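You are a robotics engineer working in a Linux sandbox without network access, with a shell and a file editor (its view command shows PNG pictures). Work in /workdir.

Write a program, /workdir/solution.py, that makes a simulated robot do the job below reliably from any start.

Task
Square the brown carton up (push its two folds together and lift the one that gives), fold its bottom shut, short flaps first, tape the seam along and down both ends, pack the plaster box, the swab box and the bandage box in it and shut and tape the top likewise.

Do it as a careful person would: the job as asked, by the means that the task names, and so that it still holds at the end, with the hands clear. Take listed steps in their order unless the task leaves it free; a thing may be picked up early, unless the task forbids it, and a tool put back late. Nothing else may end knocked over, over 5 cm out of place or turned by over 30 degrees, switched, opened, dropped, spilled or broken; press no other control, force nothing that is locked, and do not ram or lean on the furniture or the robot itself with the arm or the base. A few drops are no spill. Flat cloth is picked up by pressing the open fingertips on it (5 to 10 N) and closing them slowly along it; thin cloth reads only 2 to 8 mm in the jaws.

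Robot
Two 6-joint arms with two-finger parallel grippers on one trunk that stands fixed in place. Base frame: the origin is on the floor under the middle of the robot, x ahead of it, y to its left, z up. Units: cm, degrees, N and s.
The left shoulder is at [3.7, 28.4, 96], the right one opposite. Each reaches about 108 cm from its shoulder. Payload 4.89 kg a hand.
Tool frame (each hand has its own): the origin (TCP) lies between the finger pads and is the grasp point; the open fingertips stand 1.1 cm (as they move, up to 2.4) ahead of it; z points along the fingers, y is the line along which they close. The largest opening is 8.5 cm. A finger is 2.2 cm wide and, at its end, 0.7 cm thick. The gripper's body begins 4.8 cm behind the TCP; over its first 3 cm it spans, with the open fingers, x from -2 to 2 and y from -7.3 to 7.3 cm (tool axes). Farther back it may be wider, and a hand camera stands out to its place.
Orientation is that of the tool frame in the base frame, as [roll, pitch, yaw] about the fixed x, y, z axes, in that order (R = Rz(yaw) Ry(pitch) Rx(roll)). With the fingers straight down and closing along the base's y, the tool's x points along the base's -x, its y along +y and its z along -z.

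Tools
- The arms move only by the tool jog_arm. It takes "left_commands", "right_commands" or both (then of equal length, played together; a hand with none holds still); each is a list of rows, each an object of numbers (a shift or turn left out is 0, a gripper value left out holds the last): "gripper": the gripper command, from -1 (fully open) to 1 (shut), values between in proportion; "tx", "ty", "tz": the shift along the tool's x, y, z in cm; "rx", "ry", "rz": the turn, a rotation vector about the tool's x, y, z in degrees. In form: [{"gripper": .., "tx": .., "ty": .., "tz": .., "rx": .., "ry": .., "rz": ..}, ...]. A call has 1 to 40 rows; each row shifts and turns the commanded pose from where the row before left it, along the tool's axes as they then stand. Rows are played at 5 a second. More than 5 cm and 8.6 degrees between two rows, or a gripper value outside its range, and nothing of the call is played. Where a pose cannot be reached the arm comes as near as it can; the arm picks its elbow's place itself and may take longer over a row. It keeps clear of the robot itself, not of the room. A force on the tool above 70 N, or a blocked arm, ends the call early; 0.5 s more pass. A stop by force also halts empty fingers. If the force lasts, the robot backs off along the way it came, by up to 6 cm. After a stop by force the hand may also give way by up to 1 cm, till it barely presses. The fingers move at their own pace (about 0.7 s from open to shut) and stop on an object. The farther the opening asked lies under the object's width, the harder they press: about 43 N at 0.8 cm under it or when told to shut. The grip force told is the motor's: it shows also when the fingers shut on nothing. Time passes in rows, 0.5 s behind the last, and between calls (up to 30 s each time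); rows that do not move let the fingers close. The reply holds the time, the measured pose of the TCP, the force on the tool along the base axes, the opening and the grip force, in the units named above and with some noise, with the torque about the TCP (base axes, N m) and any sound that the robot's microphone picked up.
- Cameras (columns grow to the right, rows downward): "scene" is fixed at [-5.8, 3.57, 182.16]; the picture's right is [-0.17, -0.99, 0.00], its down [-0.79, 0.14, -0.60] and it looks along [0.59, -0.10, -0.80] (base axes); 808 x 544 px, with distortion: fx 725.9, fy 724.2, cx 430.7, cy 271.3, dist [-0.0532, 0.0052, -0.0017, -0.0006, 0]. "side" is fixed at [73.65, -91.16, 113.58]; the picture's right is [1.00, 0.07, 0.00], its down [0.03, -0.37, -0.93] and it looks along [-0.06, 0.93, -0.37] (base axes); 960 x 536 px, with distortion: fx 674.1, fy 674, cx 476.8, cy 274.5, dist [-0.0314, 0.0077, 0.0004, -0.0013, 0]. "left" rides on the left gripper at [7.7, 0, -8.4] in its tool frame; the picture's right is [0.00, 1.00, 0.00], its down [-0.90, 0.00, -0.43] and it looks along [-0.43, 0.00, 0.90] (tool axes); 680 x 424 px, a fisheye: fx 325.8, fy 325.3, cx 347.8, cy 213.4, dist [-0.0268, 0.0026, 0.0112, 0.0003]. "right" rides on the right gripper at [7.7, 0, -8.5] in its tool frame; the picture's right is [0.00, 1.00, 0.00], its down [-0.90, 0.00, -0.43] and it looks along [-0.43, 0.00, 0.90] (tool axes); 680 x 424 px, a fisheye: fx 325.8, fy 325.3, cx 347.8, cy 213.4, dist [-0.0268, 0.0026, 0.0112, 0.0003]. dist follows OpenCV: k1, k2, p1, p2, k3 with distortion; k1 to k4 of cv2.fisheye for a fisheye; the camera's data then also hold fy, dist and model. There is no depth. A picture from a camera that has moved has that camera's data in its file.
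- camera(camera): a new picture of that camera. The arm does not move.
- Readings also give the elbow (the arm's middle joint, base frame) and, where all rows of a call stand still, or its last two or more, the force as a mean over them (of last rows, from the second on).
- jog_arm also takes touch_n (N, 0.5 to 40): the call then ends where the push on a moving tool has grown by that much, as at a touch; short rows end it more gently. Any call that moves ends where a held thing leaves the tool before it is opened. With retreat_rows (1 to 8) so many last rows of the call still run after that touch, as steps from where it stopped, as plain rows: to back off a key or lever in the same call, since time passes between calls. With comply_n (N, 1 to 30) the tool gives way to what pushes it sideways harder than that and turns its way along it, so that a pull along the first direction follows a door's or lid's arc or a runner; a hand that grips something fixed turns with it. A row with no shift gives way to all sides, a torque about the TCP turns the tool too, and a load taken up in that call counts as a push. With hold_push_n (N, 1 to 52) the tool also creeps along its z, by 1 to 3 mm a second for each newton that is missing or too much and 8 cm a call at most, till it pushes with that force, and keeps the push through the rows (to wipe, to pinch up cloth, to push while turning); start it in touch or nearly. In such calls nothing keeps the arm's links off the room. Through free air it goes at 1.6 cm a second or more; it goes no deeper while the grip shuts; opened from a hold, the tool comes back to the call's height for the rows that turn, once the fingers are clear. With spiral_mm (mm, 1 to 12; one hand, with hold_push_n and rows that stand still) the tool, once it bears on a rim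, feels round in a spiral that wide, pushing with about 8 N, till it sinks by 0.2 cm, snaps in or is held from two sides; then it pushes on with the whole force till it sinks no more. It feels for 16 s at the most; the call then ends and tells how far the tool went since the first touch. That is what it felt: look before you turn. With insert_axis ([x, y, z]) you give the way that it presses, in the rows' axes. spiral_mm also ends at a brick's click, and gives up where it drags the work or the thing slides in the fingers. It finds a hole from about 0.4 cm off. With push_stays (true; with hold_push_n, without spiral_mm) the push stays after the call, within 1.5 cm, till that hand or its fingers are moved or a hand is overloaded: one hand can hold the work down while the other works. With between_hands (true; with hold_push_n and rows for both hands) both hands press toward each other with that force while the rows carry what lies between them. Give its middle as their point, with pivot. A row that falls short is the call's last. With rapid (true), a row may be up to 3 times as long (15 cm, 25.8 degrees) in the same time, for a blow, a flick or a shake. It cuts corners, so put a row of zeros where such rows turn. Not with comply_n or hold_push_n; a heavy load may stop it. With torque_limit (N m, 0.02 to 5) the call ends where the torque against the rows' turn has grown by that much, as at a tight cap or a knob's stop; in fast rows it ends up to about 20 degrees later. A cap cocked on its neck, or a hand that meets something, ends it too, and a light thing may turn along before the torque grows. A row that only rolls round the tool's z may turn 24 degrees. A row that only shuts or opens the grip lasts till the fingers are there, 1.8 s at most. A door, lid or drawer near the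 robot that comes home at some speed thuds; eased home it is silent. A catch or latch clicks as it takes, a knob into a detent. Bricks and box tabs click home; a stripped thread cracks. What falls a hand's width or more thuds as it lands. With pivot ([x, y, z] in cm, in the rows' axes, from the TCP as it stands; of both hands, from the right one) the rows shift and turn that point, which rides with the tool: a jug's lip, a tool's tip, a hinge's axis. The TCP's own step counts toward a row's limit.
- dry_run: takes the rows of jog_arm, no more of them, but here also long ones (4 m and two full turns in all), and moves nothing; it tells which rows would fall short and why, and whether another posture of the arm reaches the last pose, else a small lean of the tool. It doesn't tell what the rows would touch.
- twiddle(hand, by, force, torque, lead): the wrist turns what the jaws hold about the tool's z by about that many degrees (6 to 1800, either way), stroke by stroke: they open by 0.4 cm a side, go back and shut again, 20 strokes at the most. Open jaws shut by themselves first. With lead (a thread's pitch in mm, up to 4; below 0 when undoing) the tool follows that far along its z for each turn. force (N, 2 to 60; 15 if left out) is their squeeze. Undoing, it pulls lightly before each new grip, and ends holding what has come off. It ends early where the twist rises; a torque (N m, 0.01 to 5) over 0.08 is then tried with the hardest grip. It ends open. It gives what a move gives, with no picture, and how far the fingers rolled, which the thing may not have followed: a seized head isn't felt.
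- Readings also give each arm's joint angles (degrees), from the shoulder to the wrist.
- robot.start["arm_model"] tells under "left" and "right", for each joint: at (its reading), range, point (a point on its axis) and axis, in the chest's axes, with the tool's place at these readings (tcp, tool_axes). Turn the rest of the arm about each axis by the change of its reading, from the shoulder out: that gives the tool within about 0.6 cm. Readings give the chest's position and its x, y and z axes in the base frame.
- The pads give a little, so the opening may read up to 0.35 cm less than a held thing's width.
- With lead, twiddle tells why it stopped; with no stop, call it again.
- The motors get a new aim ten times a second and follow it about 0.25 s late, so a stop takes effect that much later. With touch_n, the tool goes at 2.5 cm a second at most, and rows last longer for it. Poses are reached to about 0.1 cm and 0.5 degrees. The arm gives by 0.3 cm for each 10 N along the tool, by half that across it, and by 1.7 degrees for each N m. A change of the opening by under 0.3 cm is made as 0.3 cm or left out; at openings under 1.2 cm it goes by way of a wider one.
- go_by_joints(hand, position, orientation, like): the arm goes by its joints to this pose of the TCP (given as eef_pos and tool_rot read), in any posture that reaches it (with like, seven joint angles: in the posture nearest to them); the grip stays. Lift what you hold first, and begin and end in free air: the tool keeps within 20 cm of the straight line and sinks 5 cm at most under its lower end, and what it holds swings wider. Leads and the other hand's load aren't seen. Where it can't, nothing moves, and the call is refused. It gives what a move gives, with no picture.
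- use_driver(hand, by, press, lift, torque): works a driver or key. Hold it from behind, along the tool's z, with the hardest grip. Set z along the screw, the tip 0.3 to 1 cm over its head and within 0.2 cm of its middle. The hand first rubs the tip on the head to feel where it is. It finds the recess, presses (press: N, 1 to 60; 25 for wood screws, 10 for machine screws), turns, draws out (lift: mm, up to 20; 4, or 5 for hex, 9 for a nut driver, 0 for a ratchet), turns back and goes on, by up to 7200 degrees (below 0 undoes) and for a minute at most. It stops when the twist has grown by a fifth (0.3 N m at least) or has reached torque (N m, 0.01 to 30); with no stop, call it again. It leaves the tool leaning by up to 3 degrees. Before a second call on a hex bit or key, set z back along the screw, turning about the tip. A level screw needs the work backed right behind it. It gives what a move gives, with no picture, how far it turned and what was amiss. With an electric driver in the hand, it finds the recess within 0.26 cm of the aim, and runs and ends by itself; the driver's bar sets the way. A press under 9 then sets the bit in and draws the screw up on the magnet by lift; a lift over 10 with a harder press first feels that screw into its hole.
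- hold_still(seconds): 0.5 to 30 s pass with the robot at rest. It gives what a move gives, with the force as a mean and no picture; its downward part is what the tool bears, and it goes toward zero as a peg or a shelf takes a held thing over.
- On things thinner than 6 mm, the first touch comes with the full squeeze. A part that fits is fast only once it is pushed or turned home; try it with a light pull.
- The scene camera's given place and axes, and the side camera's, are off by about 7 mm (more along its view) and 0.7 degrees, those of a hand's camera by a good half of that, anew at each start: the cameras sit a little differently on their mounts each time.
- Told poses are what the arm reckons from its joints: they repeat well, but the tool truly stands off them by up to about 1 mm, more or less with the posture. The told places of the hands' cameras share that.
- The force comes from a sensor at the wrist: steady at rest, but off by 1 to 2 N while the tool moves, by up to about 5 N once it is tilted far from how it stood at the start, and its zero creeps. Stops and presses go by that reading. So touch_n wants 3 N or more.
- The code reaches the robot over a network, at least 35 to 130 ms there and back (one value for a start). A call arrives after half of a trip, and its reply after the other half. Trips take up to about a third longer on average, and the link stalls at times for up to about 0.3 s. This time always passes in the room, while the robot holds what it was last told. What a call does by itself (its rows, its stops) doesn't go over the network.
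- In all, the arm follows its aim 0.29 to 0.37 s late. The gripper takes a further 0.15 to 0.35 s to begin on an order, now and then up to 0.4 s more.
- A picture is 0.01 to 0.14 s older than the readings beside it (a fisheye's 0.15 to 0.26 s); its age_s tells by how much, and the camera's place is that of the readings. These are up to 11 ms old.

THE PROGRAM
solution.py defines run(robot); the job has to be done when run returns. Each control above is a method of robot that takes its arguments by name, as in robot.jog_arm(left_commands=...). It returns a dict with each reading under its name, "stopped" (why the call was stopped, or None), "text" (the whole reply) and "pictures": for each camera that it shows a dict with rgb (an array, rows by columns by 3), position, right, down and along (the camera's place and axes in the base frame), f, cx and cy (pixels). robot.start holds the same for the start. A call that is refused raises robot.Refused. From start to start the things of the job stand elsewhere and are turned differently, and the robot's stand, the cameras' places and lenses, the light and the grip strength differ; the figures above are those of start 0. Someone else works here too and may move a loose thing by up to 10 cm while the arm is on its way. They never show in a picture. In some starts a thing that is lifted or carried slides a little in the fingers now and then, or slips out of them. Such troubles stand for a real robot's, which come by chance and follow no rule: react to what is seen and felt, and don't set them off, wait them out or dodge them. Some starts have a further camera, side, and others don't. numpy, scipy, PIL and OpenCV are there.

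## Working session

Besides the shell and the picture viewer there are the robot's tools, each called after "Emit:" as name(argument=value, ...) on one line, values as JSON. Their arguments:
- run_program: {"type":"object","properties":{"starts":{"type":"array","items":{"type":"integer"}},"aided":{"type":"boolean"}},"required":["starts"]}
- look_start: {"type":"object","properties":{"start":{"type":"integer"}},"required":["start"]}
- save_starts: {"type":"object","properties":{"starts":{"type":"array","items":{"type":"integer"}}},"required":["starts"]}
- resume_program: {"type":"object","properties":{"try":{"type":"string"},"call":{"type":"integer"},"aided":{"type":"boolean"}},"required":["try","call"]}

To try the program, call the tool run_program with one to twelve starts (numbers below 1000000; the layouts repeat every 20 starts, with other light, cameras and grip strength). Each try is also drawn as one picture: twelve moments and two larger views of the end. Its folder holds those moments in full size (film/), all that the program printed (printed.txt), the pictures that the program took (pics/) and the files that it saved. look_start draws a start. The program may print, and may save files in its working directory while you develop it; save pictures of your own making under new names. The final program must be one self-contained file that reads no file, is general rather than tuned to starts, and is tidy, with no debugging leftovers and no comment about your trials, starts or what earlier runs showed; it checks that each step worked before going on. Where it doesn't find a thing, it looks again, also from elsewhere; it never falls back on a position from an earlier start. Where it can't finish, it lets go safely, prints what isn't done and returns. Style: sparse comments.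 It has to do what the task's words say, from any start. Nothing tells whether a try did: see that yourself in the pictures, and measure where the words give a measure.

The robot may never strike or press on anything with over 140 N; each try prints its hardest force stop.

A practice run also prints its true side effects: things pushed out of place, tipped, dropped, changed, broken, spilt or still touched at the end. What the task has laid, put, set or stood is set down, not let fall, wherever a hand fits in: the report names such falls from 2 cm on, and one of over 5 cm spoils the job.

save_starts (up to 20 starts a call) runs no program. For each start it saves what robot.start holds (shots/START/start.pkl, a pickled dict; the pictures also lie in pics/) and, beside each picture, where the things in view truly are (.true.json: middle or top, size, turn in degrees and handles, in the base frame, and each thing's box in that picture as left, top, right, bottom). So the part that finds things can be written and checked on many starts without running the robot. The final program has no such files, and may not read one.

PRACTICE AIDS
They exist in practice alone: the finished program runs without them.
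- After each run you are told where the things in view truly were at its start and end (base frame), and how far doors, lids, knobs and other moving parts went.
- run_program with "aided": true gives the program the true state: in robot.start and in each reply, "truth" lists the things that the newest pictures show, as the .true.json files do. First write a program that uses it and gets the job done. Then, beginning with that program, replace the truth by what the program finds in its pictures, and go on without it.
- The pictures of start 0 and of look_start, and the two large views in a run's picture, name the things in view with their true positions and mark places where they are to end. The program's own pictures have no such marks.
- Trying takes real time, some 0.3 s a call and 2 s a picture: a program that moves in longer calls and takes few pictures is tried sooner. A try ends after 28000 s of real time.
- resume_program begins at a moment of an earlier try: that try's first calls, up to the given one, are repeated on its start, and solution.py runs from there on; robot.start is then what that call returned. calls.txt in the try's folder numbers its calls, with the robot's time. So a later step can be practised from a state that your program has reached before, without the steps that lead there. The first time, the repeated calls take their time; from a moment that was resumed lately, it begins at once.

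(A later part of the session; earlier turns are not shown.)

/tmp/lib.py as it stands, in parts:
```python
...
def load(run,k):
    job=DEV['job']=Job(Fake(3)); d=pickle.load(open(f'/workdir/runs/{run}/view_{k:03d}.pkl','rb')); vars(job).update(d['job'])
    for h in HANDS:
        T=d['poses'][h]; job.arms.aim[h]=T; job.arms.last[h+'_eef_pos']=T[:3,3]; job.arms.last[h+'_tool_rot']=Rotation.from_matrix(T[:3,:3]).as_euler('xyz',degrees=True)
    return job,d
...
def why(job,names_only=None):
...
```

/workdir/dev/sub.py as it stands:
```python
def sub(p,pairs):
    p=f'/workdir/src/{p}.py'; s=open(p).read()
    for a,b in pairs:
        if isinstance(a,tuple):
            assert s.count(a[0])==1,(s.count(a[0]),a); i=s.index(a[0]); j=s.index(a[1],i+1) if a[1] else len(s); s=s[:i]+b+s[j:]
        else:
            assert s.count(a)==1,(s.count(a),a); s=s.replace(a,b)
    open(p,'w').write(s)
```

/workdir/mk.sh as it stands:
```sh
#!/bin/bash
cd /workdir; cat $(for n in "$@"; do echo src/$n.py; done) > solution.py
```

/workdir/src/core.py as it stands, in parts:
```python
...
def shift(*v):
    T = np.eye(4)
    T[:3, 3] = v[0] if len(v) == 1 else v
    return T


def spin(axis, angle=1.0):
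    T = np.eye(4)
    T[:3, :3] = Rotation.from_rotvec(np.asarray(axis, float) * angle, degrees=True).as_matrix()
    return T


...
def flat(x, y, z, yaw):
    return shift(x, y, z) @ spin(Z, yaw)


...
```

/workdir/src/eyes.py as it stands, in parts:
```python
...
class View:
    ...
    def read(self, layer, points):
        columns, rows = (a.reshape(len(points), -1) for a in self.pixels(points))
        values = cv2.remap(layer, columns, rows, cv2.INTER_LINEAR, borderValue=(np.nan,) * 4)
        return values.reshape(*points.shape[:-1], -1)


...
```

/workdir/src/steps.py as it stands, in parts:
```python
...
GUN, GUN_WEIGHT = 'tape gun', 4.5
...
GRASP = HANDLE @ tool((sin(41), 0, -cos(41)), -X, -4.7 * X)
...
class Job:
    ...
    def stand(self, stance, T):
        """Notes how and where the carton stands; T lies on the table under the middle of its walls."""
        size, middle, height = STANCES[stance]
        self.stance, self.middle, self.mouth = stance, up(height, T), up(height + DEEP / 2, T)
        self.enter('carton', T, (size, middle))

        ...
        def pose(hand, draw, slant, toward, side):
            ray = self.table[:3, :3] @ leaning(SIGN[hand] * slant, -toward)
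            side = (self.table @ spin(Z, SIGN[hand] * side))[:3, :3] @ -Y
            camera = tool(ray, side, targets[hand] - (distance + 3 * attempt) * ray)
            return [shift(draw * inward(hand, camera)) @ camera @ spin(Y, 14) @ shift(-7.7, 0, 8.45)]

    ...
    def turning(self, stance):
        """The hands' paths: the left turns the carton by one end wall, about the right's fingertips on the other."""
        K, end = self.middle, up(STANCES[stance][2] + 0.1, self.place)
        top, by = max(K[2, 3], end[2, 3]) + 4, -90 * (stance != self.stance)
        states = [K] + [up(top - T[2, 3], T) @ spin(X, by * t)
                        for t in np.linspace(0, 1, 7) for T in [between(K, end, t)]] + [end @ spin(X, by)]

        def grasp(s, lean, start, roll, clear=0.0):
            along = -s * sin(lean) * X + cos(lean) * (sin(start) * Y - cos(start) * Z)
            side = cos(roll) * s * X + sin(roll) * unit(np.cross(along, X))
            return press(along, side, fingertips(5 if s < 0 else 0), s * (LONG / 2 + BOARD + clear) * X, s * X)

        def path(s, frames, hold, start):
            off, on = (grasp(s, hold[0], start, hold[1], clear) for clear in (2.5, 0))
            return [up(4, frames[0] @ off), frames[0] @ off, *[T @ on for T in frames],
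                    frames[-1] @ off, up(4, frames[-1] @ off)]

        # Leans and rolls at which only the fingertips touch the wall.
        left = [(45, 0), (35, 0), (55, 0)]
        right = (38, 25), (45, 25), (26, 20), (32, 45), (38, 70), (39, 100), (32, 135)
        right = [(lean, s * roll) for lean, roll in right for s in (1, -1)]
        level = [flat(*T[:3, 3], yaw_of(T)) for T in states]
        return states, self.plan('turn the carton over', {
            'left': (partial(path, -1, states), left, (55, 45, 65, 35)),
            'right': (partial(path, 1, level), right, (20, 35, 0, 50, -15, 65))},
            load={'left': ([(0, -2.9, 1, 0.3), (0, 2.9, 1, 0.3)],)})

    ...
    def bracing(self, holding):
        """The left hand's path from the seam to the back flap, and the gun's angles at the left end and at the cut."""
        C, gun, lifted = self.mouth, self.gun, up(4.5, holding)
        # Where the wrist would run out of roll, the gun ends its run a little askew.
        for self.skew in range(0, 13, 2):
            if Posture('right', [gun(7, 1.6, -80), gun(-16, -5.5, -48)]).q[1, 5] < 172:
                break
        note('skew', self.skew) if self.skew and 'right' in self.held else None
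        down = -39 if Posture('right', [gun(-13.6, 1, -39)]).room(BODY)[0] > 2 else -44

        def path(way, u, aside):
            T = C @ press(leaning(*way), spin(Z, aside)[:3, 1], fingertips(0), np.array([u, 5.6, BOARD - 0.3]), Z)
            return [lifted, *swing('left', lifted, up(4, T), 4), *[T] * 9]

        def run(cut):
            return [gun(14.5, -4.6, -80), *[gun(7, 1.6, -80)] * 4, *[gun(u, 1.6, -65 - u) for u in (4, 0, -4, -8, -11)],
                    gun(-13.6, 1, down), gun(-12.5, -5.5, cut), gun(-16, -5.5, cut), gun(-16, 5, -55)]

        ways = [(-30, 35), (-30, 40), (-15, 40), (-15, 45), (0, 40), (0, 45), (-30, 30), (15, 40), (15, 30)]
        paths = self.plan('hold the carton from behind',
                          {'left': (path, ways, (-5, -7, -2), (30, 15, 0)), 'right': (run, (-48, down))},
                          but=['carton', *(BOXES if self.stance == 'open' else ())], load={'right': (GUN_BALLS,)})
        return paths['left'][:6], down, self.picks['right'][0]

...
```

```bash
cd /workdir; cat > /tmp/b4.py <<'E'
exec(open('/tmp/lib.py').read())
for run,k in (('068_start403',45),('068_start403',50),('068_start403',14),('068_start403',21)):
    job,d=load(run,k); print(run,k,job.stance); why(job); job.turning(job.stance)
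E
python3 /tmp/b4.py; sed -n 176,190p src/eyes.py
```

```text
068_start403 45 splayed
   turn the carton over left merit -0.39 ((35, 0), 35) ease 2.50@11/13 q=[-68  40 128 193 133   5] room -1.2 beam@11
   turn the carton over right merit 0.86 ((32, 135), 35) ease 2.49@2/13 q=[-20  23 135 139  47 -40] room 2.6 leaflet@11
  -> turn the carton over -0.39 {'left': ((35, 0), 35), 'right': ((26, 20), 20)}
068_start403 50 shut
   turn the carton over left merit -0.39 ((35, 0), 35) ease 2.50@11/13 q=[-68  40 128 193 133   5] room -1.2 beam@11
   turn the carton over right merit 0.86 ((32, 135), 35) ease 2.53@2/13 q=[-20  23 133 136  48 -42] room 2.6 leaflet@11
  -> turn the carton over -0.39 {'left': ((35, 0), 35), 'right': ((26, 20), 20)}
068_start403 14 capped
   turn the carton over left merit 1.00 ((45, 0), 45) ease 1.91@11/13 q=[-71  38 130 205 141  -8] room 3.3 beam@11
   turn the carton over right merit 1.00 ((26, 20), 20) ease 2.83@2/13 q=[ -13    9  129  125   60 -133] room 4.3 leaflet@11
  -> turn the carton over 1.0 {'left': ((45, 0), 45), 'right': ((26, 20), 20)}
068_start403 21 capped
   turn the carton over left merit 1.00 ((45, 0), 45) ease 1.91@11/13 q=[-71  38 130 205 141  -8] room 3.3 beam@11
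   turn the carton over right merit 1.00 ((26, 20), 20) ease 3.10@9/13 q=[ -11    7  123  116   61 -136] room 3.5 leaflet@1
  -> turn the carton over 1.0 {'left': ((45, 0), 45), 'right': ((26, 20), 20)}
LONG, SHORT, DEEP, FLAP, BOARD = 22.0, 15.0, 9.6, 7.5, 0.35

# The carton's bulk, how far the middle of that lies from the middle of its walls, and how high the latter is.
STANCES = {'flat': ((37, 24.6, 1.3), (7.5, 0), 0.6),
           'tube': ((22.7, 24.6, 15.7), (0, 0), 7.85),
           'standing': ((22.7, 15.7, 24.6), (0, 0), 12.3),
           'capped': ((22.7, 15.7, 17.45), (0, 0), 12.3),
           'lying': ((22.7, 17.45, 15.7), (0, -3.575), 7.85),
           'open': ((22.7, 15.7, 17.45), (0, 0), 5.15),
           'splayed': ((22.7, 22, 17.45), (0, 0), 5.15),
           'shut': ((22.7, 15.7, 10.3), (0, 0), 5.15)}
BOXES = {'plaster box': (9.5, 5.5, 3.2), 'swab box': (8.5, 5.5, 3.8), 'bandage box': (8.0, 5.2, 3.6)}


def coloured(view, name):
```

```bash
cd /workdir; python3 - <<'E'
exec(open('/workdir/dev/sub.py').read())
sub('steps',[("left, (55, 45, 65, 35)),","left, (55, 45, 65, 35) if by else (35, 20, 50, 0)),"),
("for self.skew in range(0, 13, 2):","for self.skew in range(0, 11, 2):")])
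E
python3 /tmp/b4.py | grep -e '->'; cat > /tmp/b5.py <<'E'
exec(open('/tmp/lib.py').read())
def dipped(job,d):
    grip=shift(-5,0,2.9); G=grip@spin(Y,d)@inv(grip)
    job.held['right']=(GUN,inv(G)@GRASP,2.2)
for run,k in (('068_start403',50),('068_start403',19)):
    job,d=load(run,k); left=job.arms.pose('left'); C0=job.places['carton']; rel=inv(C0)@left
    for du,dv,yaw in ((0,0,48),(1,0,42),(0,0,40),(1.5,-1,44),(-1,1,52),(-1.5,0,48),(0,-1.5,48),(2,1,50),(0,0,55)):
        T=job.table@flat(-8+du,-14.3+dv,0,yaw); job.stand(job.stance,T); out=[]
        for dip in (0,3,6,10,16):
            dipped(job,dip)
            try: job.bracing(T@rel)
            except NoWay: pass
            out.append(f'{job.merits[-1]:5.2f}/{job.skew:2d}')
        print(job.stance,du,dv,yaw,*out)
E
python3 /tmp/b5.py
```

```text
  -> turn the carton over 0.26 {'left': ((35, 0), 0), 'right': ((26, 20), 20)}
  -> turn the carton over 0.26 {'left': ((35, 0), 0), 'right': ((26, 20), 20)}
  -> turn the carton over 1.0 {'left': ((45, 0), 35), 'right': ((26, 20), 20)}
  -> turn the carton over 1.0 {'left': ((45, 0), 35), 'right': ((26, 20), 20)}
shut 0 0 48  0.29/ 0  0.30/ 2  0.22/ 4  0.31/ 8 -0.05/10
shut 1 0 42  0.27/ 4  0.23/ 6  0.43/10 -0.02/10 -0.69/10
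shut 0 0 40  0.27/ 6  0.23/ 8  0.17/10 -0.29/10 -0.96/10
shut 1.5 -1 44  0.13/ 4  0.22/ 6  0.21/ 8  0.03/10 -0.63/10
shut -1 1 52  0.41/ 0  0.50/ 0  0.27/ 0  0.36/ 4  0.28/ 8
shut -1.5 0 48  0.21/ 0  0.23/ 2  0.31/ 6  0.26/ 8 -0.11/10
shut 0 -1.5 48 -0.01/ 2 -0.00/ 4  0.00/ 6  0.13/10 -0.34/10
shut 2 1 50  0.16/ 0  0.27/ 0  0.36/ 2  0.27/ 4  0.47/10
shut 0 0 55  0.16/ 0  0.26/ 0  0.37/ 0  0.29/ 2  0.20/ 6
capped 0 0 48  0.29/ 0  0.30/ 2  0.22/ 4  0.31/ 8 -0.05/10
capped 1 0 42  0.27/ 4  0.23/ 6  0.43/10 -0.02/10 -0.69/10
capped 0 0 40  0.27/ 6  0.23/ 8  0.17/10 -0.29/10 -0.96/10
capped 1.5 -1 44  0.13/ 4  0.22/ 6  0.21/ 8  0.03/10 -0.63/10
capped -1 1 52  0.41/ 0  0.50/ 0  0.27/ 0  0.36/ 4  0.28/ 8
capped -1.5 0 48  0.21/ 0  0.23/ 2  0.31/ 6  0.26/ 8 -0.11/10
capped 0 -1.5 48 -0.01/ 2 -0.00/ 4  0.00/ 6  0.13/10 -0.34/10
capped 2 1 50  0.16/ 0  0.27/ 0  0.36/ 2  0.27/ 4  0.47/10
capped 0 0 55  0.16/ 0  0.26/ 0  0.37/ 0  0.29/ 2  0.20/ 6
```

```bash
cd /workdir
./mk.sh core eyes steps dev t1
```

```text
(no output)
```

Emit:
run_program(starts=[1003,1023,1043,1063,1083,1004,1008,1009,1015,1018], aided=true)

```text
start 1003: the program ran to its end; ended at 716 s after 305 calls; force stops 0; side effects: none; picture: runs/070_start1003/film.png
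truly, at the start (base frame, cm): brown carton middle [40.9, -14.1, 72.2], turned -99.0 degrees; plaster box middle [31.5, 13.5, 73.6], turned -103.0 degrees; brown carton inside top [36.8, -13.4, 79.8], turned -99.0 degrees; swab box middle [41.6, 7.4, 73.9], turned -87.0 degrees; bandage box middle [52.6, 12.3, 73.8], turned 164.0 degrees; carton leaflet middle [64.5, -23.2, 85.3], turned -90.0 degrees; brown carton back top flap middle [47.1, -30.2, 73.1], turned to 0.0 degrees (shut 90.0, open 0.0); brown carton front top flap middle [49.5, -15.4, 72.2], turned to 0.0 degrees (shut 90.0, open 0.0); brown carton right top flap middle [46.2, -33.6, 72.4], turned to -0.0 degrees (shut 90.0, open 0.0); brown carton left top flap middle [49.6, -11.9, 72.8], turned to 0.0 degrees (shut 90.0, open 0.0); brown carton back wall middle [38.6, -28.9, 73.1], turned to 178.0 degrees (shut 90.0, open 0.0); brown carton right wall middle [38.1, -32.4, 72.4], turned to 2.0 degrees (shut 90.0, open 0.0); brown carton left wall middle [41.5, -10.6, 72.8], turned to 2.0 degrees (shut 90.0, open 0.0); brown carton back bottom flap middle [30.1, -27.6, 73.1], turned to 0.0 degrees (shut 90.0, open 0.0); brown carton right bottom flap middle [29.9, -31.1, 72.4], turned to -0.0 degrees (shut 90.0, open 0.0); brown carton front bottom flap middle [32.4, -12.8, 72.2], turned to 0.0 degrees (shut 90.0, open 0.0)
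truly, at the end (base frame, cm): brown carton middle [46.8, -10.7, 77.0], turned -45.0 degrees; brown carton inside top [41.4, -16.1, 72.8], turned -45.0 degrees; swab box middle [37.9, -12.7, 74.6], turned 133.0 degrees; bandage box middle [44.6, -19.2, 77.7], turned 135.0 degrees; brown carton right top flap middle [46.5, -21.1, 81.4], turned to 90.0 degrees (shut 90.0, open 0.0); brown carton left top flap middle [35.9, -10.9, 81.4], turned to 90.0 degrees (shut 90.0, open 0.0); brown carton front top flap middle [44.1, -13.4, 81.8], turned to 90.3 degrees (shut 90.0, open 0.0); brown carton right wall middle [49.1, -23.8, 77.0], turned to 91.7 degrees (shut 90.0, open 0.0); brown carton back top flap middle [38.3, -18.6, 81.8], turned to 90.1 degrees (shut 90.0, open 0.0); brown carton left wall middle [33.2, -8.1, 77.0], turned to 91.7 degrees (shut 90.0, open 0.0); brown carton back wall middle [35.6, -21.3, 77.0], turned to 88.3 degrees (shut 90.0, open 0.0); red tape gun middle [52.9, -57.7, 74.9], turned -9.0 degrees; brown carton right bottom flap middle [46.5, -21.1, 72.5], turned to 89.7 degrees (shut 90.0, open 0.0); brown carton left bottom flap middle [35.9, -10.9, 72.5], turned to 89.7 degrees (shut 90.0, open 0.0); carton leaflet middle [64.5, -23.2, 85.3], turned -90.0 degrees; brown carton front bottom flap middle [44.1, -13.4, 72.2], turned to 90.0 degrees (shut 90.0, open 0.0)
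truly, parts that move: brown carton back top flap turns from 90 (shut) to 0 (open) degrees: 0 at the start, -38.7 to 90.4 on the way, 90.1 at the end; brown carton front top flap turns from 90 (shut) to 0 (open) degrees: 0 at the start, -36.8 to 90.3 on the way, 90.3 at the end; brown carton right top flap turns from 90 (shut) to 0 (open) degrees: -0 at the start, -0 to 90.6 on the way, 90 at the end; brown carton left top flap turns from 90 (shut) to 0 (open) degrees: 0 at the start, 0 to 98.1 on the way, 90 at the end; brown carton back wall turns from 90 (shut) to 0 (open) degrees: 178 at the start, 45.3 to 178 on the way, 88.3 at the end; brown carton right wall turns from 90 (shut) to 0 (open) degrees: 2 at the start, 2 to 134.7 on the way, 91.7 at the end; brown carton left wall turns from 90 (shut) to 0 (open) degrees: 2 at the start, 2 to 134.7 on the way, 91.7 at the end; brown carton back bottom flap turns from 90 (shut) to 0 (open) degrees: 0 at the start, -3 to 90.3 on the way, 90 at the end
The carton is packed, and taped at both ends.
715.8 shut

start 1023: the program ran to its end; ended at 686 s after 306 calls; force stops 0; side effects: none; picture: runs/070_start1023/film.png
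truly, at the start (base frame, cm): brown carton middle [40.9, -14.1, 72.2], turned -99.0 degrees; plaster box middle [31.5, 13.5, 73.6], turned -103.0 degrees; brown carton inside top [36.8, -13.4, 79.8], turned -99.0 degrees; swab box middle [41.6, 7.4, 73.9], turned -87.0 degrees; bandage box middle [52.6, 12.3, 73.8], turned 164.0 degrees; carton leaflet middle [64.5, -23.2, 85.3], turned -90.0 degrees; brown carton back top flap middle [47.1, -30.2, 73.1], turned to 0.0 degrees (shut 90.0, open 0.0); brown carton right top flap middle [46.2, -33.6, 72.4], turned to -0.0 degrees (shut 90.0, open 0.0); brown carton back wall middle [38.6, -28.9, 73.1], turned to 178.0 degrees (shut 90.0, open 0.0); brown carton front top flap middle [49.5, -15.4, 72.2], turned to 0.0 degrees (shut 90.0, open 0.0); brown carton left top flap middle [49.6, -11.9, 72.8], turned to 0.0 degrees (shut 90.0, open 0.0); brown carton right wall middle [38.1, -32.4, 72.4], turned to 2.0 degrees (shut 90.0, open 0.0); brown carton left wall middle [41.5, -10.6, 72.8], turned to 2.0 degrees (shut 90.0, open 0.0); brown carton back bottom flap middle [30.1, -27.6, 73.1], turned to 0.0 degrees (shut 90.0, open 0.0); brown carton right bottom flap middle [29.9, -31.1, 72.4], turned to -0.0 degrees (shut 90.0, open 0.0); brown carton front bottom flap middle [32.4, -12.8, 72.2], turned to 0.0 degrees (shut 90.0, open 0.0)
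truly, at the end (base frame, cm): brown carton middle [46.8, -10.1, 77.0], turned -43.0 degrees; plaster box middle [45.2, -19.3, 74.3], turned 137.0 degrees; brown carton inside top [41.6, -15.7, 72.8], turned -43.0 degrees; swab box middle [38.1, -12.6, 74.6], turned 137.0 degrees; bandage box middle [45.0, -18.9, 77.7], turned 137.0 degrees; brown carton left top flap middle [36.1, -10.7, 81.4], turned to 90.0 degrees (shut 90.0, open 0.0); brown carton right top flap middle [47.0, -20.6, 81.4], turned to 90.0 degrees (shut 90.0, open 0.0); brown carton front top flap middle [44.2, -12.9, 81.8], turned to 90.3 degrees (shut 90.0, open 0.0); brown carton back top flap middle [38.8, -18.4, 81.8], turned to 90.1 degrees (shut 90.0, open 0.0); brown carton right wall middle [49.7, -23.3, 77.0], turned to 90.7 degrees (shut 90.0, open 0.0); brown carton left wall middle [33.3, -8.1, 77.0], turned to 90.7 degrees (shut 90.0, open 0.0); brown carton back wall middle [36.2, -21.2, 77.0], turned to 89.3 degrees (shut 90.0, open 0.0); red tape gun middle [52.9, -57.7, 74.9], turned -9.0 degrees; brown carton left bottom flap middle [36.1, -10.7, 72.5], turned to 89.7 degrees (shut 90.0, open 0.0); brown carton right bottom flap middle [47.0, -20.6, 72.5], turned to 89.7 degrees (shut 90.0, open 0.0); carton leaflet middle [64.6, -23.2, 85.3], turned -90.0 degrees
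truly, parts that move: brown carton back top flap turns from 90 (shut) to 0 (open) degrees: 0 at the start, -38.1 to 90.7 on the way, 90.1 at the end; brown carton right top flap turns from 90 (shut) to 0 (open) degrees: -0 at the start, -0 to 96 on the way, 90 at the end; brown carton back wall turns from 90 (shut) to 0 (open) degrees: 178 at the start, 45.5 to 178 on the way, 89.3 at the end; brown carton front top flap turns from 90 (shut) to 0 (open) degrees: 0 at the start, -37.6 to 90.3 on the way, 90.3 at the end; brown carton left top flap turns from 90 (shut) to 0 (open) degrees: 0 at the start, 0 to 97.2 on the way, 90 at the end; brown carton right wall turns from 90 (shut) to 0 (open) degrees: 2 at the start, 2 to 134.5 on the way, 90.7 at the end; brown carton left wall turns from 90 (shut) to 0 (open) degrees: 2 at the start, 2 to 134.5 on the way, 90.7 at the end; brown carton back bottom flap turns from 90 (shut) to 0 (open) degrees: 0 at the start, -1.5 to 90.3 on the way, 90 at the end
The carton is packed, and taped at both ends.
686.3 shut

start 1043: the program ran to its end; ended at 683 s after 304 calls; force stops 0; side effects: none; picture: runs/070_start1043/film.png
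truly, at the start (base frame, cm): brown carton middle [40.9, -14.1, 72.2], turned -99.0 degrees; plaster box middle [31.5, 13.5, 73.6], turned -103.0 degrees; brown carton inside top [36.8, -13.4, 79.8], turned -99.0 degrees; swab box middle [41.6, 7.4, 73.9], turned -87.0 degrees; bandage box middle [52.6, 12.3, 73.8], turned 164.0 degrees; carton leaflet middle [64.5, -23.2, 85.3], turned -90.0 degrees; brown carton back top flap middle [47.1, -30.2, 73.1], turned to 0.0 degrees (shut 90.0, open 0.0); brown carton right top flap middle [46.2, -33.6, 72.4], turned to -0.0 degrees (shut 90.0, open 0.0); brown carton front top flap middle [49.5, -15.4, 72.2], turned to 0.0 degrees (shut 90.0, open 0.0); brown carton left top flap middle [49.6, -11.9, 72.8], turned to 0.0 degrees (shut 90.0, open 0.0); brown carton back wall middle [38.6, -28.9, 73.1], turned to 178.0 degrees (shut 90.0, open 0.0); brown carton right wall middle [38.1, -32.4, 72.4], turned to 2.0 degrees (shut 90.0, open 0.0); brown carton left wall middle [41.5, -10.6, 72.8], turned to 2.0 degrees (shut 90.0, open 0.0); brown carton back bottom flap middle [30.1, -27.6, 73.1], turned to 0.0 degrees (shut 90.0, open 0.0); red tape gun middle [50.3, -56.7, 74.9], turned -9.0 degrees; brown carton right bottom flap middle [29.9, -31.1, 72.4], turned to -0.0 degrees (shut 90.0, open 0.0)
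truly, at the end (base frame, cm): brown carton middle [46.0, -9.6, 77.0], turned -42.0 degrees; plaster box middle [44.7, -18.5, 74.3], turned 139.0 degrees; brown carton inside top [41.0, -15.4, 72.8], turned -42.0 degrees; swab box middle [37.1, -11.8, 74.6], turned 139.0 degrees; bandage box middle [44.4, -18.4, 77.7], turned 137.0 degrees; brown carton right top flap middle [46.4, -20.1, 81.4], turned to 90.0 degrees (shut 90.0, open 0.0); brown carton left top flap middle [35.3, -10.5, 81.4], turned to 90.0 degrees (shut 90.0, open 0.0); brown carton front top flap middle [43.5, -12.5, 81.8], turned to 90.3 degrees (shut 90.0, open 0.0); brown carton back top flap middle [38.2, -18.1, 81.8], turned to 90.1 degrees (shut 90.0, open 0.0); brown carton right wall middle [49.2, -22.7, 77.0], turned to 90.9 degrees (shut 90.0, open 0.0); brown carton left wall middle [32.5, -7.9, 77.0], turned to 90.9 degrees (shut 90.0, open 0.0); brown carton back wall middle [35.7, -21.0, 77.0], turned to 89.1 degrees (shut 90.0, open 0.0); red tape gun middle [52.7, -57.6, 74.9], turned -9.0 degrees; brown carton right bottom flap middle [46.4, -20.1, 72.5], turned to 89.7 degrees (shut 90.0, open 0.0); carton leaflet middle [64.5, -23.2, 85.3], turned -90.0 degrees; brown carton left bottom flap middle [35.3, -10.5, 72.5], turned to 89.7 degrees (shut 90.0, open 0.0)
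truly, parts that move: brown carton back top flap turns from 90 (shut) to 0 (open) degrees: 0 at the start, -33.4 to 90.7 on the way, 90.1 at the end; brown carton right top flap turns from 90 (shut) to 0 (open) degrees: -0 at the start, -0 to 96.2 on the way, 90 at the end; brown carton front top flap turns from 90 (shut) to 0 (open) degrees: 0 at the start, -42.1 to 90.3 on the way, 90.3 at the end; brown carton left top flap turns from 90 (shut) to 0 (open) degrees: 0 at the start, 0 to 97.5 on the way, 90 at the end; brown carton back wall turns from 90 (shut) to 0 (open) degrees: 178 at the start, 45.3 to 178 on the way, 89.1 at the end; brown carton right wall turns from 90 (shut) to 0 (open) degrees: 2 at the start, 2 to 134.7 on the way, 90.9 at the end; brown carton left wall turns from 90 (shut) to 0 (open) degrees: 2 at the start, 2 to 134.7 on the way, 90.9 at the end; brown carton back bottom flap turns from 90 (shut) to 0 (open) degrees: 0 at the start, -2.5 to 90.3 on the way, 90 at the end
The carton is packed, and taped at both ends.
683.1 shut

start 1063: the program ran to its end; ended at 981 s after 451 calls; force stops 0; side effects: none; picture: runs/070_start1063/film.png
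truly, at the start (base frame, cm): brown carton middle [40.9, -14.1, 72.2], turned -99.0 degrees; plaster box middle [31.5, 13.5, 73.6], turned -103.0 degrees; brown carton inside top [36.8, -13.4, 79.8], turned -99.0 degrees; swab box middle [41.6, 7.4, 73.9], turned -87.0 degrees; bandage box middle [52.6, 12.3, 73.8], turned 164.0 degrees; carton leaflet middle [64.5, -23.2, 85.3], turned -90.0 degrees; brown carton back top flap middle [47.1, -30.2, 73.1], turned to 0.0 degrees (shut 90.0, open 0.0); brown carton right top flap middle [46.2, -33.6, 72.4], turned to -0.0 degrees (shut 90.0, open 0.0); brown carton back wall middle [38.6, -28.9, 73.1], turned to 178.0 degrees (shut 90.0, open 0.0); red tape gun middle [50.3, -56.7, 74.9], turned -9.0 degrees; brown carton right wall middle [38.1, -32.4, 72.4], turned to 2.0 degrees (shut 90.0, open 0.0); brown carton front top flap middle [49.5, -15.4, 72.2], turned to 0.0 degrees (shut 90.0, open 0.0); brown carton left top flap middle [49.6, -11.9, 72.8], turned to 0.0 degrees (shut 90.0, open 0.0); brown carton right bottom flap middle [29.9, -31.1, 72.4], turned to -0.0 degrees (shut 90.0, open 0.0); brown carton back bottom flap middle [30.1, -27.6, 73.1], turned to 0.0 degrees (shut 90.0, open 0.0); brown carton left wall middle [41.5, -10.6, 72.8], turned to 2.0 degrees (shut 90.0, open 0.0)
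truly, at the end (base frame, cm): brown carton middle [46.8, -10.5, 77.0], turned -42.0 degrees; plaster box middle [45.7, -20.0, 74.3], turned 139.0 degrees; brown carton inside top [41.6, -16.3, 72.8], turned -42.0 degrees; swab box middle [38.3, -13.1, 74.6], turned 138.0 degrees; bandage box middle [45.0, -19.3, 77.7], turned 138.0 degrees; brown carton left top flap middle [36.0, -11.3, 81.4], turned to 90.0 degrees (shut 90.0, open 0.0); brown carton right top flap middle [47.1, -21.1, 81.4], turned to 90.0 degrees (shut 90.0, open 0.0); brown carton front top flap middle [44.2, -13.4, 81.8], turned to 90.3 degrees (shut 90.0, open 0.0); brown carton back top flap middle [38.9, -19.0, 81.8], turned to 90.1 degrees (shut 90.0, open 0.0); brown carton left wall middle [33.2, -8.7, 77.0], turned to 90.7 degrees (shut 90.0, open 0.0); brown carton right wall middle [49.9, -23.7, 77.0], turned to 90.7 degrees (shut 90.0, open 0.0); red tape gun middle [53.0, -57.8, 74.9], turned 0.0 degrees; brown carton back wall middle [36.4, -21.9, 77.0], turned to 89.3 degrees (shut 90.0, open 0.0); brown carton left bottom flap middle [36.0, -11.3, 72.5], turned to 89.7 degrees (shut 90.0, open 0.0); carton leaflet middle [64.7, -23.3, 85.3], turned -90.0 degrees; brown carton front bottom flap middle [44.2, -13.4, 72.2], turned to 90.0 degrees (shut 90.0, open 0.0)
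truly, parts that move: brown carton back top flap turns from 90 (shut) to 0 (open) degrees: 0 at the start, -35.2 to 90.7 on the way, 90.1 at the end; brown carton right top flap turns from 90 (shut) to 0 (open) degrees: -0 at the start, -0 to 96.5 on the way, 90 at the end; brown carton back wall turns from 90 (shut) to 0 (open) degrees: 178 at the start, 45 to 178 on the way, 89.3 at the end; brown carton right wall turns from 90 (shut) to 0 (open) degrees: 2 at the start, 2 to 135 on the way, 90.7 at the end; brown carton front top flap turns from 90 (shut) to 0 (open) degrees: 0 at the start, -39.7 to 90.3 on the way, 90.3 at the end; brown carton left top flap turns from 90 (shut) to 0 (open) degrees: 0 at the start, 0 to 98 on the way, 90 at the end; brown carton right bottom flap turns from 90 (shut) to 0 (open) degrees: -0 at the start, -0 to 93.2 on the way, 89.7 at the end; brown carton back bottom flap turns from 90 (shut) to 0 (open) degrees: 0 at the start, -1.5 to 90.3 on the way, 90 at the end
The carton is packed, and taped at both ends.
981.2 shut

start 1083: the program ran to its end; ended at 717 s after 309 calls; force stops 0; side effects: none; picture: runs/070_start1083/film.png
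truly, at the start (base frame, cm): brown carton middle [40.9, -14.1, 72.2], turned -99.0 degrees; plaster box middle [31.5, 13.5, 73.6], turned -103.0 degrees; brown carton inside top [36.8, -13.4, 79.8], turned -99.0 degrees; swab box middle [41.6, 7.5, 73.9], turned -87.0 degrees; bandage box middle [52.6, 12.3, 73.8], turned 164.0 degrees; carton leaflet middle [64.5, -23.2, 85.3], turned -90.0 degrees; brown carton back top flap middle [47.2, -30.2, 73.1], turned to 0.0 degrees (shut 90.0, open 0.0); brown carton right top flap middle [46.2, -33.6, 72.4], turned to -0.0 degrees (shut 90.0, open 0.0); brown carton back wall middle [38.6, -28.9, 73.1], turned to 178.0 degrees (shut 90.0, open 0.0); brown carton right wall middle [38.1, -32.4, 72.4], turned to 2.0 degrees (shut 90.0, open 0.0); brown carton front top flap middle [49.5, -15.4, 72.2], turned to 0.0 degrees (shut 90.0, open 0.0); red tape gun middle [50.3, -56.7, 74.9], turned -9.0 degrees; brown carton left top flap middle [49.6, -11.9, 72.8], turned to 0.0 degrees (shut 90.0, open 0.0); brown carton back bottom flap middle [30.1, -27.6, 73.1], turned to 0.0 degrees (shut 90.0, open 0.0); brown carton right bottom flap middle [29.9, -31.1, 72.4], turned to -0.0 degrees (shut 90.0, open 0.0); brown carton left wall middle [41.5, -10.6, 72.8], turned to 2.0 degrees (shut 90.0, open 0.0)
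truly, at the end (base frame, cm): brown carton middle [47.0, -10.0, 77.0], turned -44.0 degrees; plaster box middle [45.0, -19.2, 74.3], turned 135.0 degrees; brown carton inside top [41.7, -15.5, 72.8], turned -44.0 degrees; swab box middle [38.0, -11.9, 74.6], turned 136.0 degrees; bandage box middle [45.0, -18.6, 77.7], turned 136.0 degrees; brown carton left top flap middle [36.1, -10.4, 81.4], turned to 90.0 degrees (shut 90.0, open 0.0); brown carton right top flap middle [46.9, -20.3, 81.4], turned to 90.0 degrees (shut 90.0, open 0.0); brown carton front top flap middle [44.4, -12.8, 81.8], turned to 90.3 degrees (shut 90.0, open 0.0); brown carton back top flap middle [38.6, -17.9, 81.8], turned to 90.1 degrees (shut 90.0, open 0.0); brown carton right wall middle [49.6, -23.1, 77.0], turned to 92.1 degrees (shut 90.0, open 0.0); brown carton left wall middle [33.4, -7.6, 77.0], turned to 92.1 degrees (shut 90.0, open 0.0); brown carton back wall middle [36.0, -20.7, 77.0], turned to 87.9 degrees (shut 90.0, open 0.0); red tape gun middle [52.8, -57.4, 74.9], turned -8.0 degrees; carton leaflet middle [64.7, -23.2, 85.3], turned -90.0 degrees; brown carton left bottom flap middle [36.1, -10.4, 72.5], turned to 89.7 degrees (shut 90.0, open 0.0); brown carton right bottom flap middle [46.9, -20.3, 72.5], turned to 89.7 degrees (shut 90.0, open 0.0)
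truly, parts that move: brown carton back top flap turns from 90 (shut) to 0 (open) degrees: 0 at the start, -42 to 90.5 on the way, 90.1 at the end; brown carton right top flap turns from 90 (shut) to 0 (open) degrees: -0 at the start, -0 to 96 on the way, 90 at the end; brown carton back wall turns from 90 (shut) to 0 (open) degrees: 178 at the start, 45.3 to 178 on the way, 87.9 at the end; brown carton right wall turns from 90 (shut) to 0 (open) degrees: 2 at the start, 2 to 134.7 on the way, 92.1 at the end; brown carton front top flap turns from 90 (shut) to 0 (open) degrees: 0 at the start, -33.7 to 90.3 on the way, 90.3 at the end; brown carton left top flap turns from 90 (shut) to 0 (open) degrees: 0 at the start, 0 to 96.9 on the way, 90 at the end; brown carton back bottom flap turns from 90 (shut) to 0 (open) degrees: 0 at the start, -4.4 to 90.3 on the way, 90 at the end; brown carton right bottom flap turns from 90 (shut) to 0 (open) degrees: -0 at the start, -0 to 98.1 on the way, 89.7 at the end
The carton is packed, and taped at both ends.
717.1 shut

start 1004: the program ran to its end; ended at 649 s after 283 calls; force stops 0; side effects: none; picture: runs/070_start1004/film.png
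truly, at the start (base frame, cm): brown carton middle [65.0, -18.4, 72.2], turned -51.0 degrees; plaster box middle [39.7, 4.4, 73.6], turned 57.0 degrees; brown carton inside top [61.7, -21.0, 79.8], turned -51.0 degrees; swab box middle [49.3, 2.2, 73.9], turned -134.0 degrees; bandage box middle [59.0, 12.6, 73.8], turned 91.0 degrees; brown carton back bottom flap middle [67.7, -35.5, 73.1], turned to 0.0 degrees (shut 90.0, open 0.0); brown carton right bottom flap middle [70.3, -37.9, 72.4], turned to -0.0 degrees (shut 90.0, open 0.0); brown carton back wall middle [74.4, -30.0, 73.1], turned to 178.0 degrees (shut 90.0, open 0.0); brown carton right wall middle [76.7, -32.7, 72.4], turned to 2.0 degrees (shut 90.0, open 0.0); brown carton left top flap middle [69.1, -10.5, 72.8], turned to 0.0 degrees (shut 90.0, open 0.0); carton leaflet middle [86.9, -3.2, 85.3], turned -45.0 degrees; brown carton front bottom flap middle [58.3, -23.8, 72.2], turned to 0.0 degrees (shut 90.0, open 0.0); brown carton left bottom flap middle [56.4, -20.9, 72.8], turned to 0.0 degrees (shut 90.0, open 0.0); brown carton left wall middle [62.7, -15.7, 72.8], turned to 2.0 degrees (shut 90.0, open 0.0); brown carton front top flap middle [71.7, -12.9, 72.2], turned to 0.0 degrees (shut 90.0, open 0.0); brown carton back top flap middle [81.1, -24.5, 73.1], turned to 0.0 degrees (shut 90.0, open 0.0)
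truly, at the end (base frame, cm): brown carton middle [63.7, -11.4, 77.0], turned -46.0 degrees; plaster box middle [62.3, -20.4, 74.3], turned -44.0 degrees; brown carton inside top [58.3, -16.8, 72.8], turned -46.0 degrees; swab box middle [55.0, -13.5, 74.6], turned -45.0 degrees; bandage box middle [61.6, -20.0, 77.7], turned -45.0 degrees; brown carton left top flap middle [53.3, -11.6, 81.4], turned to 90.0 degrees (shut 90.0, open 0.0); brown carton right top flap middle [63.5, -22.3, 81.4], turned to 90.0 degrees (shut 90.0, open 0.0); brown carton left wall middle [50.6, -9.0, 77.0], turned to 88.3 degrees (shut 90.0, open 0.0); brown carton right wall middle [66.2, -25.0, 77.0], turned to 88.3 degrees (shut 90.0, open 0.0); brown carton back top flap middle [55.8, -19.8, 81.8], turned to 90.1 degrees (shut 90.0, open 0.0); brown carton front top flap middle [61.0, -14.1, 81.8], turned to 90.3 degrees (shut 90.0, open 0.0); brown carton left bottom flap middle [53.3, -11.6, 72.5], turned to 89.7 degrees (shut 90.0, open 0.0); brown carton right bottom flap middle [63.5, -22.3, 72.5], turned to 89.7 degrees (shut 90.0, open 0.0); brown carton back wall middle [53.1, -22.5, 77.0], turned to 91.7 degrees (shut 90.0, open 0.0); red tape gun middle [93.6, -39.5, 74.9], turned 50.0 degrees; brown carton front bottom flap middle [61.0, -14.1, 72.2], turned to 90.0 degrees (shut 90.0, open 0.0)
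truly, parts that move: brown carton back bottom flap turns from 90 (shut) to 0 (open) degrees: 0 at the start, -1.5 to 90.3 on the way, 90 at the end; brown carton right bottom flap turns from 90 (shut) to 0 (open) degrees: -0 at the start, -0 to 98 on the way, 89.7 at the end; brown carton back wall turns from 90 (shut) to 0 (open) degrees: 178 at the start, 45.4 to 178 on the way, 91.7 at the end; brown carton right wall turns from 90 (shut) to 0 (open) degrees: 2 at the start, 2 to 134.6 on the way, 88.3 at the end; brown carton left top flap turns from 90 (shut) to 0 (open) degrees: 0 at the start, 0 to 97.5 on the way, 90 at the end; brown carton front bottom flap turns from 90 (shut) to 0 (open) degrees: 0 at the start, -1.4 to 90.8 on the way, 90 at the end; brown carton left bottom flap turns from 90 (shut) to 0 (open) degrees: 0 at the start, 0 to 100.8 on the way, 89.7 at the end; brown carton left wall turns from 90 (shut) to 0 (open) degrees: 2 at the start, 2 to 134.6 on the way, 88.3 at the end
The carton is packed, and taped at both ends.
648.5 shut

start 1008: the program ran to its end; ended at 625 s after 276 calls; force stops 0; side effects: none; picture: runs/070_start1008/film.png
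truly, at the start (base frame, cm): brown carton middle [71.5, -13.7, 72.2], turned -40.0 degrees; plaster box middle [43.4, 11.0, 73.6], turned -46.0 degrees; brown carton inside top [68.8, -16.9, 79.8], turned -40.0 degrees; swab box middle [49.1, 19.6, 73.9], turned -16.0 degrees; bandage box middle [57.9, 26.6, 73.8], turned 175.0 degrees; brown carton back bottom flap middle [77.4, -29.9, 73.1], turned to 0.0 degrees (shut 90.0, open 0.0); brown carton right bottom flap middle [80.3, -31.9, 72.4], turned to -0.0 degrees (shut 90.0, open 0.0); brown carton front bottom flap middle [65.9, -20.3, 72.2], turned to 0.0 degrees (shut 90.0, open 0.0); brown carton back wall middle [82.9, -23.3, 73.1], turned to 178.0 degrees (shut 90.0, open 0.0); brown carton left bottom flap middle [63.5, -17.7, 72.8], turned to 0.0 degrees (shut 90.0, open 0.0); brown carton right wall middle [85.6, -25.6, 72.4], turned to 2.0 degrees (shut 90.0, open 0.0); brown carton left wall middle [68.8, -11.4, 72.8], turned to 2.0 degrees (shut 90.0, open 0.0); brown carton back top flap middle [88.5, -16.7, 73.1], turned to 0.0 degrees (shut 90.0, open 0.0); brown carton right top flap middle [90.9, -19.3, 72.4], turned to -0.0 degrees (shut 90.0, open 0.0); brown carton front top flap middle [77.1, -7.1, 72.2], turned to 0.0 degrees (shut 90.0, open 0.0); brown carton left top flap middle [74.1, -5.1, 72.8], turned to 0.0 degrees (shut 90.0, open 0.0)
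truly, at the end (base frame, cm): brown carton middle [71.0, -4.4, 77.0], turned -47.0 degrees; plaster box middle [69.0, -13.5, 74.3], turned -47.0 degrees; brown carton inside top [65.4, -9.7, 72.8], turned -47.0 degrees; swab box middle [61.7, -6.0, 74.6], turned 133.0 degrees; bandage box middle [68.4, -13.0, 77.7], turned 133.0 degrees; brown carton left top flap middle [60.5, -4.4, 81.4], turned to 90.0 degrees (shut 90.0, open 0.0); brown carton right top flap middle [70.5, -15.2, 81.4], turned to 90.0 degrees (shut 90.0, open 0.0); brown carton left wall middle [57.8, -1.7, 77.0], turned to 88.3 degrees (shut 90.0, open 0.0); brown carton right wall middle [73.1, -18.0, 77.0], turned to 88.3 degrees (shut 90.0, open 0.0); brown carton back top flap middle [62.8, -12.6, 81.8], turned to 90.1 degrees (shut 90.0, open 0.0); brown carton front top flap middle [68.2, -7.0, 81.8], turned to 90.3 degrees (shut 90.0, open 0.0); brown carton left bottom flap middle [60.5, -4.4, 72.5], turned to 89.7 degrees (shut 90.0, open 0.0); brown carton back wall middle [60.0, -15.2, 77.0], turned to 91.7 degrees (shut 90.0, open 0.0); brown carton right bottom flap middle [70.5, -15.2, 72.5], turned to 89.7 degrees (shut 90.0, open 0.0); brown carton back bottom flap middle [62.8, -12.6, 72.2], turned to 90.0 degrees (shut 90.0, open 0.0); brown carton front bottom flap middle [68.2, -7.0, 72.2], turned to 90.0 degrees (shut 90.0, open 0.0)
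truly, parts that move: brown carton back bottom flap turns from 90 (shut) to 0 (open) degrees: 0 at the start, -3.6 to 90.3 on the way, 90 at the end; brown carton right bottom flap turns from 90 (shut) to 0 (open) degrees: -0 at the start, -0 to 97.4 on the way, 89.7 at the end; brown carton front bottom flap turns from 90 (shut) to 0 (open) degrees: 0 at the start, -1.4 to 90.9 on the way, 90 at the end; brown carton back wall turns from 90 (shut) to 0 (open) degrees: 178 at the start, 45.1 to 178 on the way, 91.7 at the end; brown carton left bottom flap turns from 90 (shut) to 0 (open) degrees: 0 at the start, 0 to 100.5 on the way, 89.7 at the end; brown carton right wall turns from 90 (shut) to 0 (open) degrees: 2 at the start, 2 to 134.9 on the way, 88.3 at the end; brown carton left wall turns from 90 (shut) to 0 (open) degrees: 2 at the start, 2 to 134.9 on the way, 88.3 at the end; brown carton back top flap turns from 90 (shut) to 0 (open) degrees: 0 at the start, -38.6 to 90.6 on the way, 90.1 at the end
The carton is packed, and taped at both ends.
624.9 shut

start 1009: the program ran to its end; ended at 687 s after 289 calls; force stops 0; side effects: none; picture: runs/070_start1009/film.png
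truly, at the start (base frame, cm): brown carton middle [75.0, -13.7, 72.2], turned -35.0 degrees; plaster box middle [48.2, 4.7, 73.6], turned -97.0 degrees; brown carton inside top [72.6, -17.2, 79.8], turned -35.0 degrees; swab box middle [58.9, 9.9, 73.9], turned -44.0 degrees; bandage box middle [69.1, 14.5, 73.8], turned -7.0 degrees; brown carton back bottom flap middle [82.3, -29.4, 73.1], turned to 0.0 degrees (shut 90.0, open 0.0); brown carton front bottom flap middle [70.0, -20.8, 72.2], turned to 0.0 degrees (shut 90.0, open 0.0); brown carton left bottom flap middle [67.4, -18.4, 72.8], turned to 0.0 degrees (shut 90.0, open 0.0); brown carton right bottom flap middle [85.4, -31.1, 72.4], turned to -0.0 degrees (shut 90.0, open 0.0); brown carton back wall middle [87.2, -22.4, 73.1], turned to 178.0 degrees (shut 90.0, open 0.0); brown carton left wall middle [72.1, -11.7, 72.8], turned to 2.0 degrees (shut 90.0, open 0.0); brown carton right wall middle [90.1, -24.4, 72.4], turned to 2.0 degrees (shut 90.0, open 0.0)
truly, at the end (base frame, cm): brown carton middle [77.8, -10.0, 77.0], turned -49.0 degrees; plaster box middle [75.3, -19.3, 74.3], turned 130.0 degrees; brown carton inside top [72.0, -15.1, 72.8], turned -49.0 degrees; swab box middle [68.9, -11.5, 74.6], turned -49.0 degrees; bandage box middle [75.1, -19.1, 77.7], turned -50.0 degrees; brown carton left top flap middle [67.1, -9.5, 81.4], turned to 90.0 degrees (shut 90.0, open 0.0); brown carton right top flap middle [76.8, -20.6, 81.4], turned to 90.0 degrees (shut 90.0, open 0.0); brown carton left wall middle [64.6, -6.6, 77.0], turned to 90.0 degrees (shut 90.0, open 0.0); brown carton right wall middle [79.3, -23.5, 77.0], turned to 90.0 degrees (shut 90.0, open 0.0); brown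 carton back top flap middle [69.1, -17.6, 81.8], turned to 90.1 degrees (shut 90.0, open 0.0); brown carton front top flap middle [74.9, -12.5, 81.8], turned to 90.3 degrees (shut 90.0, open 0.0); brown carton left bottom flap middle [67.1, -9.5, 72.5], turned to 89.7 degrees (shut 90.0, open 0.0); brown carton back wall middle [66.2, -20.1, 77.0], turned to 90.0 degrees (shut 90.0, open 0.0); brown carton right bottom flap middle [76.8, -20.6, 72.5], turned to 89.7 degrees (shut 90.0, open 0.0); brown carton back bottom flap middle [69.1, -17.6, 72.2], turned to 90.0 degrees (shut 90.0, open 0.0); brown carton front bottom flap middle [74.9, -12.5, 72.2], turned to 90.0 degrees (shut 90.0, open 0.0)
truly, parts that move: brown carton back bottom flap turns from 90 (shut) to 0 (open) degrees: 0 at the start, -1.5 to 90.3 on the way, 90 at the end; brown carton front bottom flap turns from 90 (shut) to 0 (open) degrees: 0 at the start, -1.4 to 90.7 on the way, 90 at the end; brown carton left bottom flap turns from 90 (shut) to 0 (open) degrees: 0 at the start, 0 to 99.3 on the way, 89.7 at the end; brown carton right bottom flap turns from 90 (shut) to 0 (open) degrees: -0 at the start, -0 to 97.1 on the way, 89.7 at the end; brown carton back wall turns from 90 (shut) to 0 (open) degrees: 178 at the start, 45.2 to 178 on the way, 90 at the end; brown carton left wall turns from 90 (shut) to 0 (open) degrees: 2 at the start, 2 to 134.8 on the way, 90 at the end; brown carton right wall turns from 90 (shut) to 0 (open) degrees: 2 at the start, 2 to 134.8 on the way, 90 at the end; brown carton left top flap turns from 90 (shut) to 0 (open) degrees: 0 at the start, 0 to 96 on the way, 90 at the end
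The carton is packed, and taped at both ends.
686.8 shut

start 1015: the program ran to its end; ended at 633 s after 266 calls; force stops 0; side effects: none; picture: runs/070_start1015/film.png
truly, at the start (base frame, cm): brown carton middle [77.5, -16.9, 72.2], turned -53.0 degrees; plaster box middle [51.9, 0.7, 73.6], turned 175.0 degrees; brown carton inside top [74.2, -19.5, 79.8], turned -53.0 degrees; swab box middle [56.8, 11.8, 73.9], turned -46.0 degrees; bandage box middle [69.6, 14.1, 73.8], turned 120.0 degrees; brown carton left bottom flap middle [68.8, -19.1, 72.8], turned to 0.0 degrees (shut 90.0, open 0.0); brown carton front bottom flap middle [70.6, -22.2, 72.2], turned to 0.0 degrees (shut 90.0, open 0.0); brown carton back bottom flap middle [79.7, -34.1, 73.1], turned to 0.0 degrees (shut 90.0, open 0.0); brown carton right bottom flap middle [82.1, -36.7, 72.4], turned to -0.0 degrees (shut 90.0, open 0.0); brown carton left wall middle [75.4, -14.1, 72.8], turned to 2.0 degrees (shut 90.0, open 0.0); brown carton back wall middle [86.6, -28.9, 73.1], turned to 178.0 degrees (shut 90.0, open 0.0); brown carton right wall middle [88.7, -31.7, 72.4], turned to 2.0 degrees (shut 90.0, open 0.0); carton leaflet middle [97.6, 0.7, 85.3], turned -45.0 degrees; brown carton left top flap middle [82.0, -9.2, 72.8], turned to 0.0 degrees (shut 90.0, open 0.0); brown carton front top flap middle [84.4, -11.7, 72.2], turned to 0.0 degrees (shut 90.0, open 0.0)
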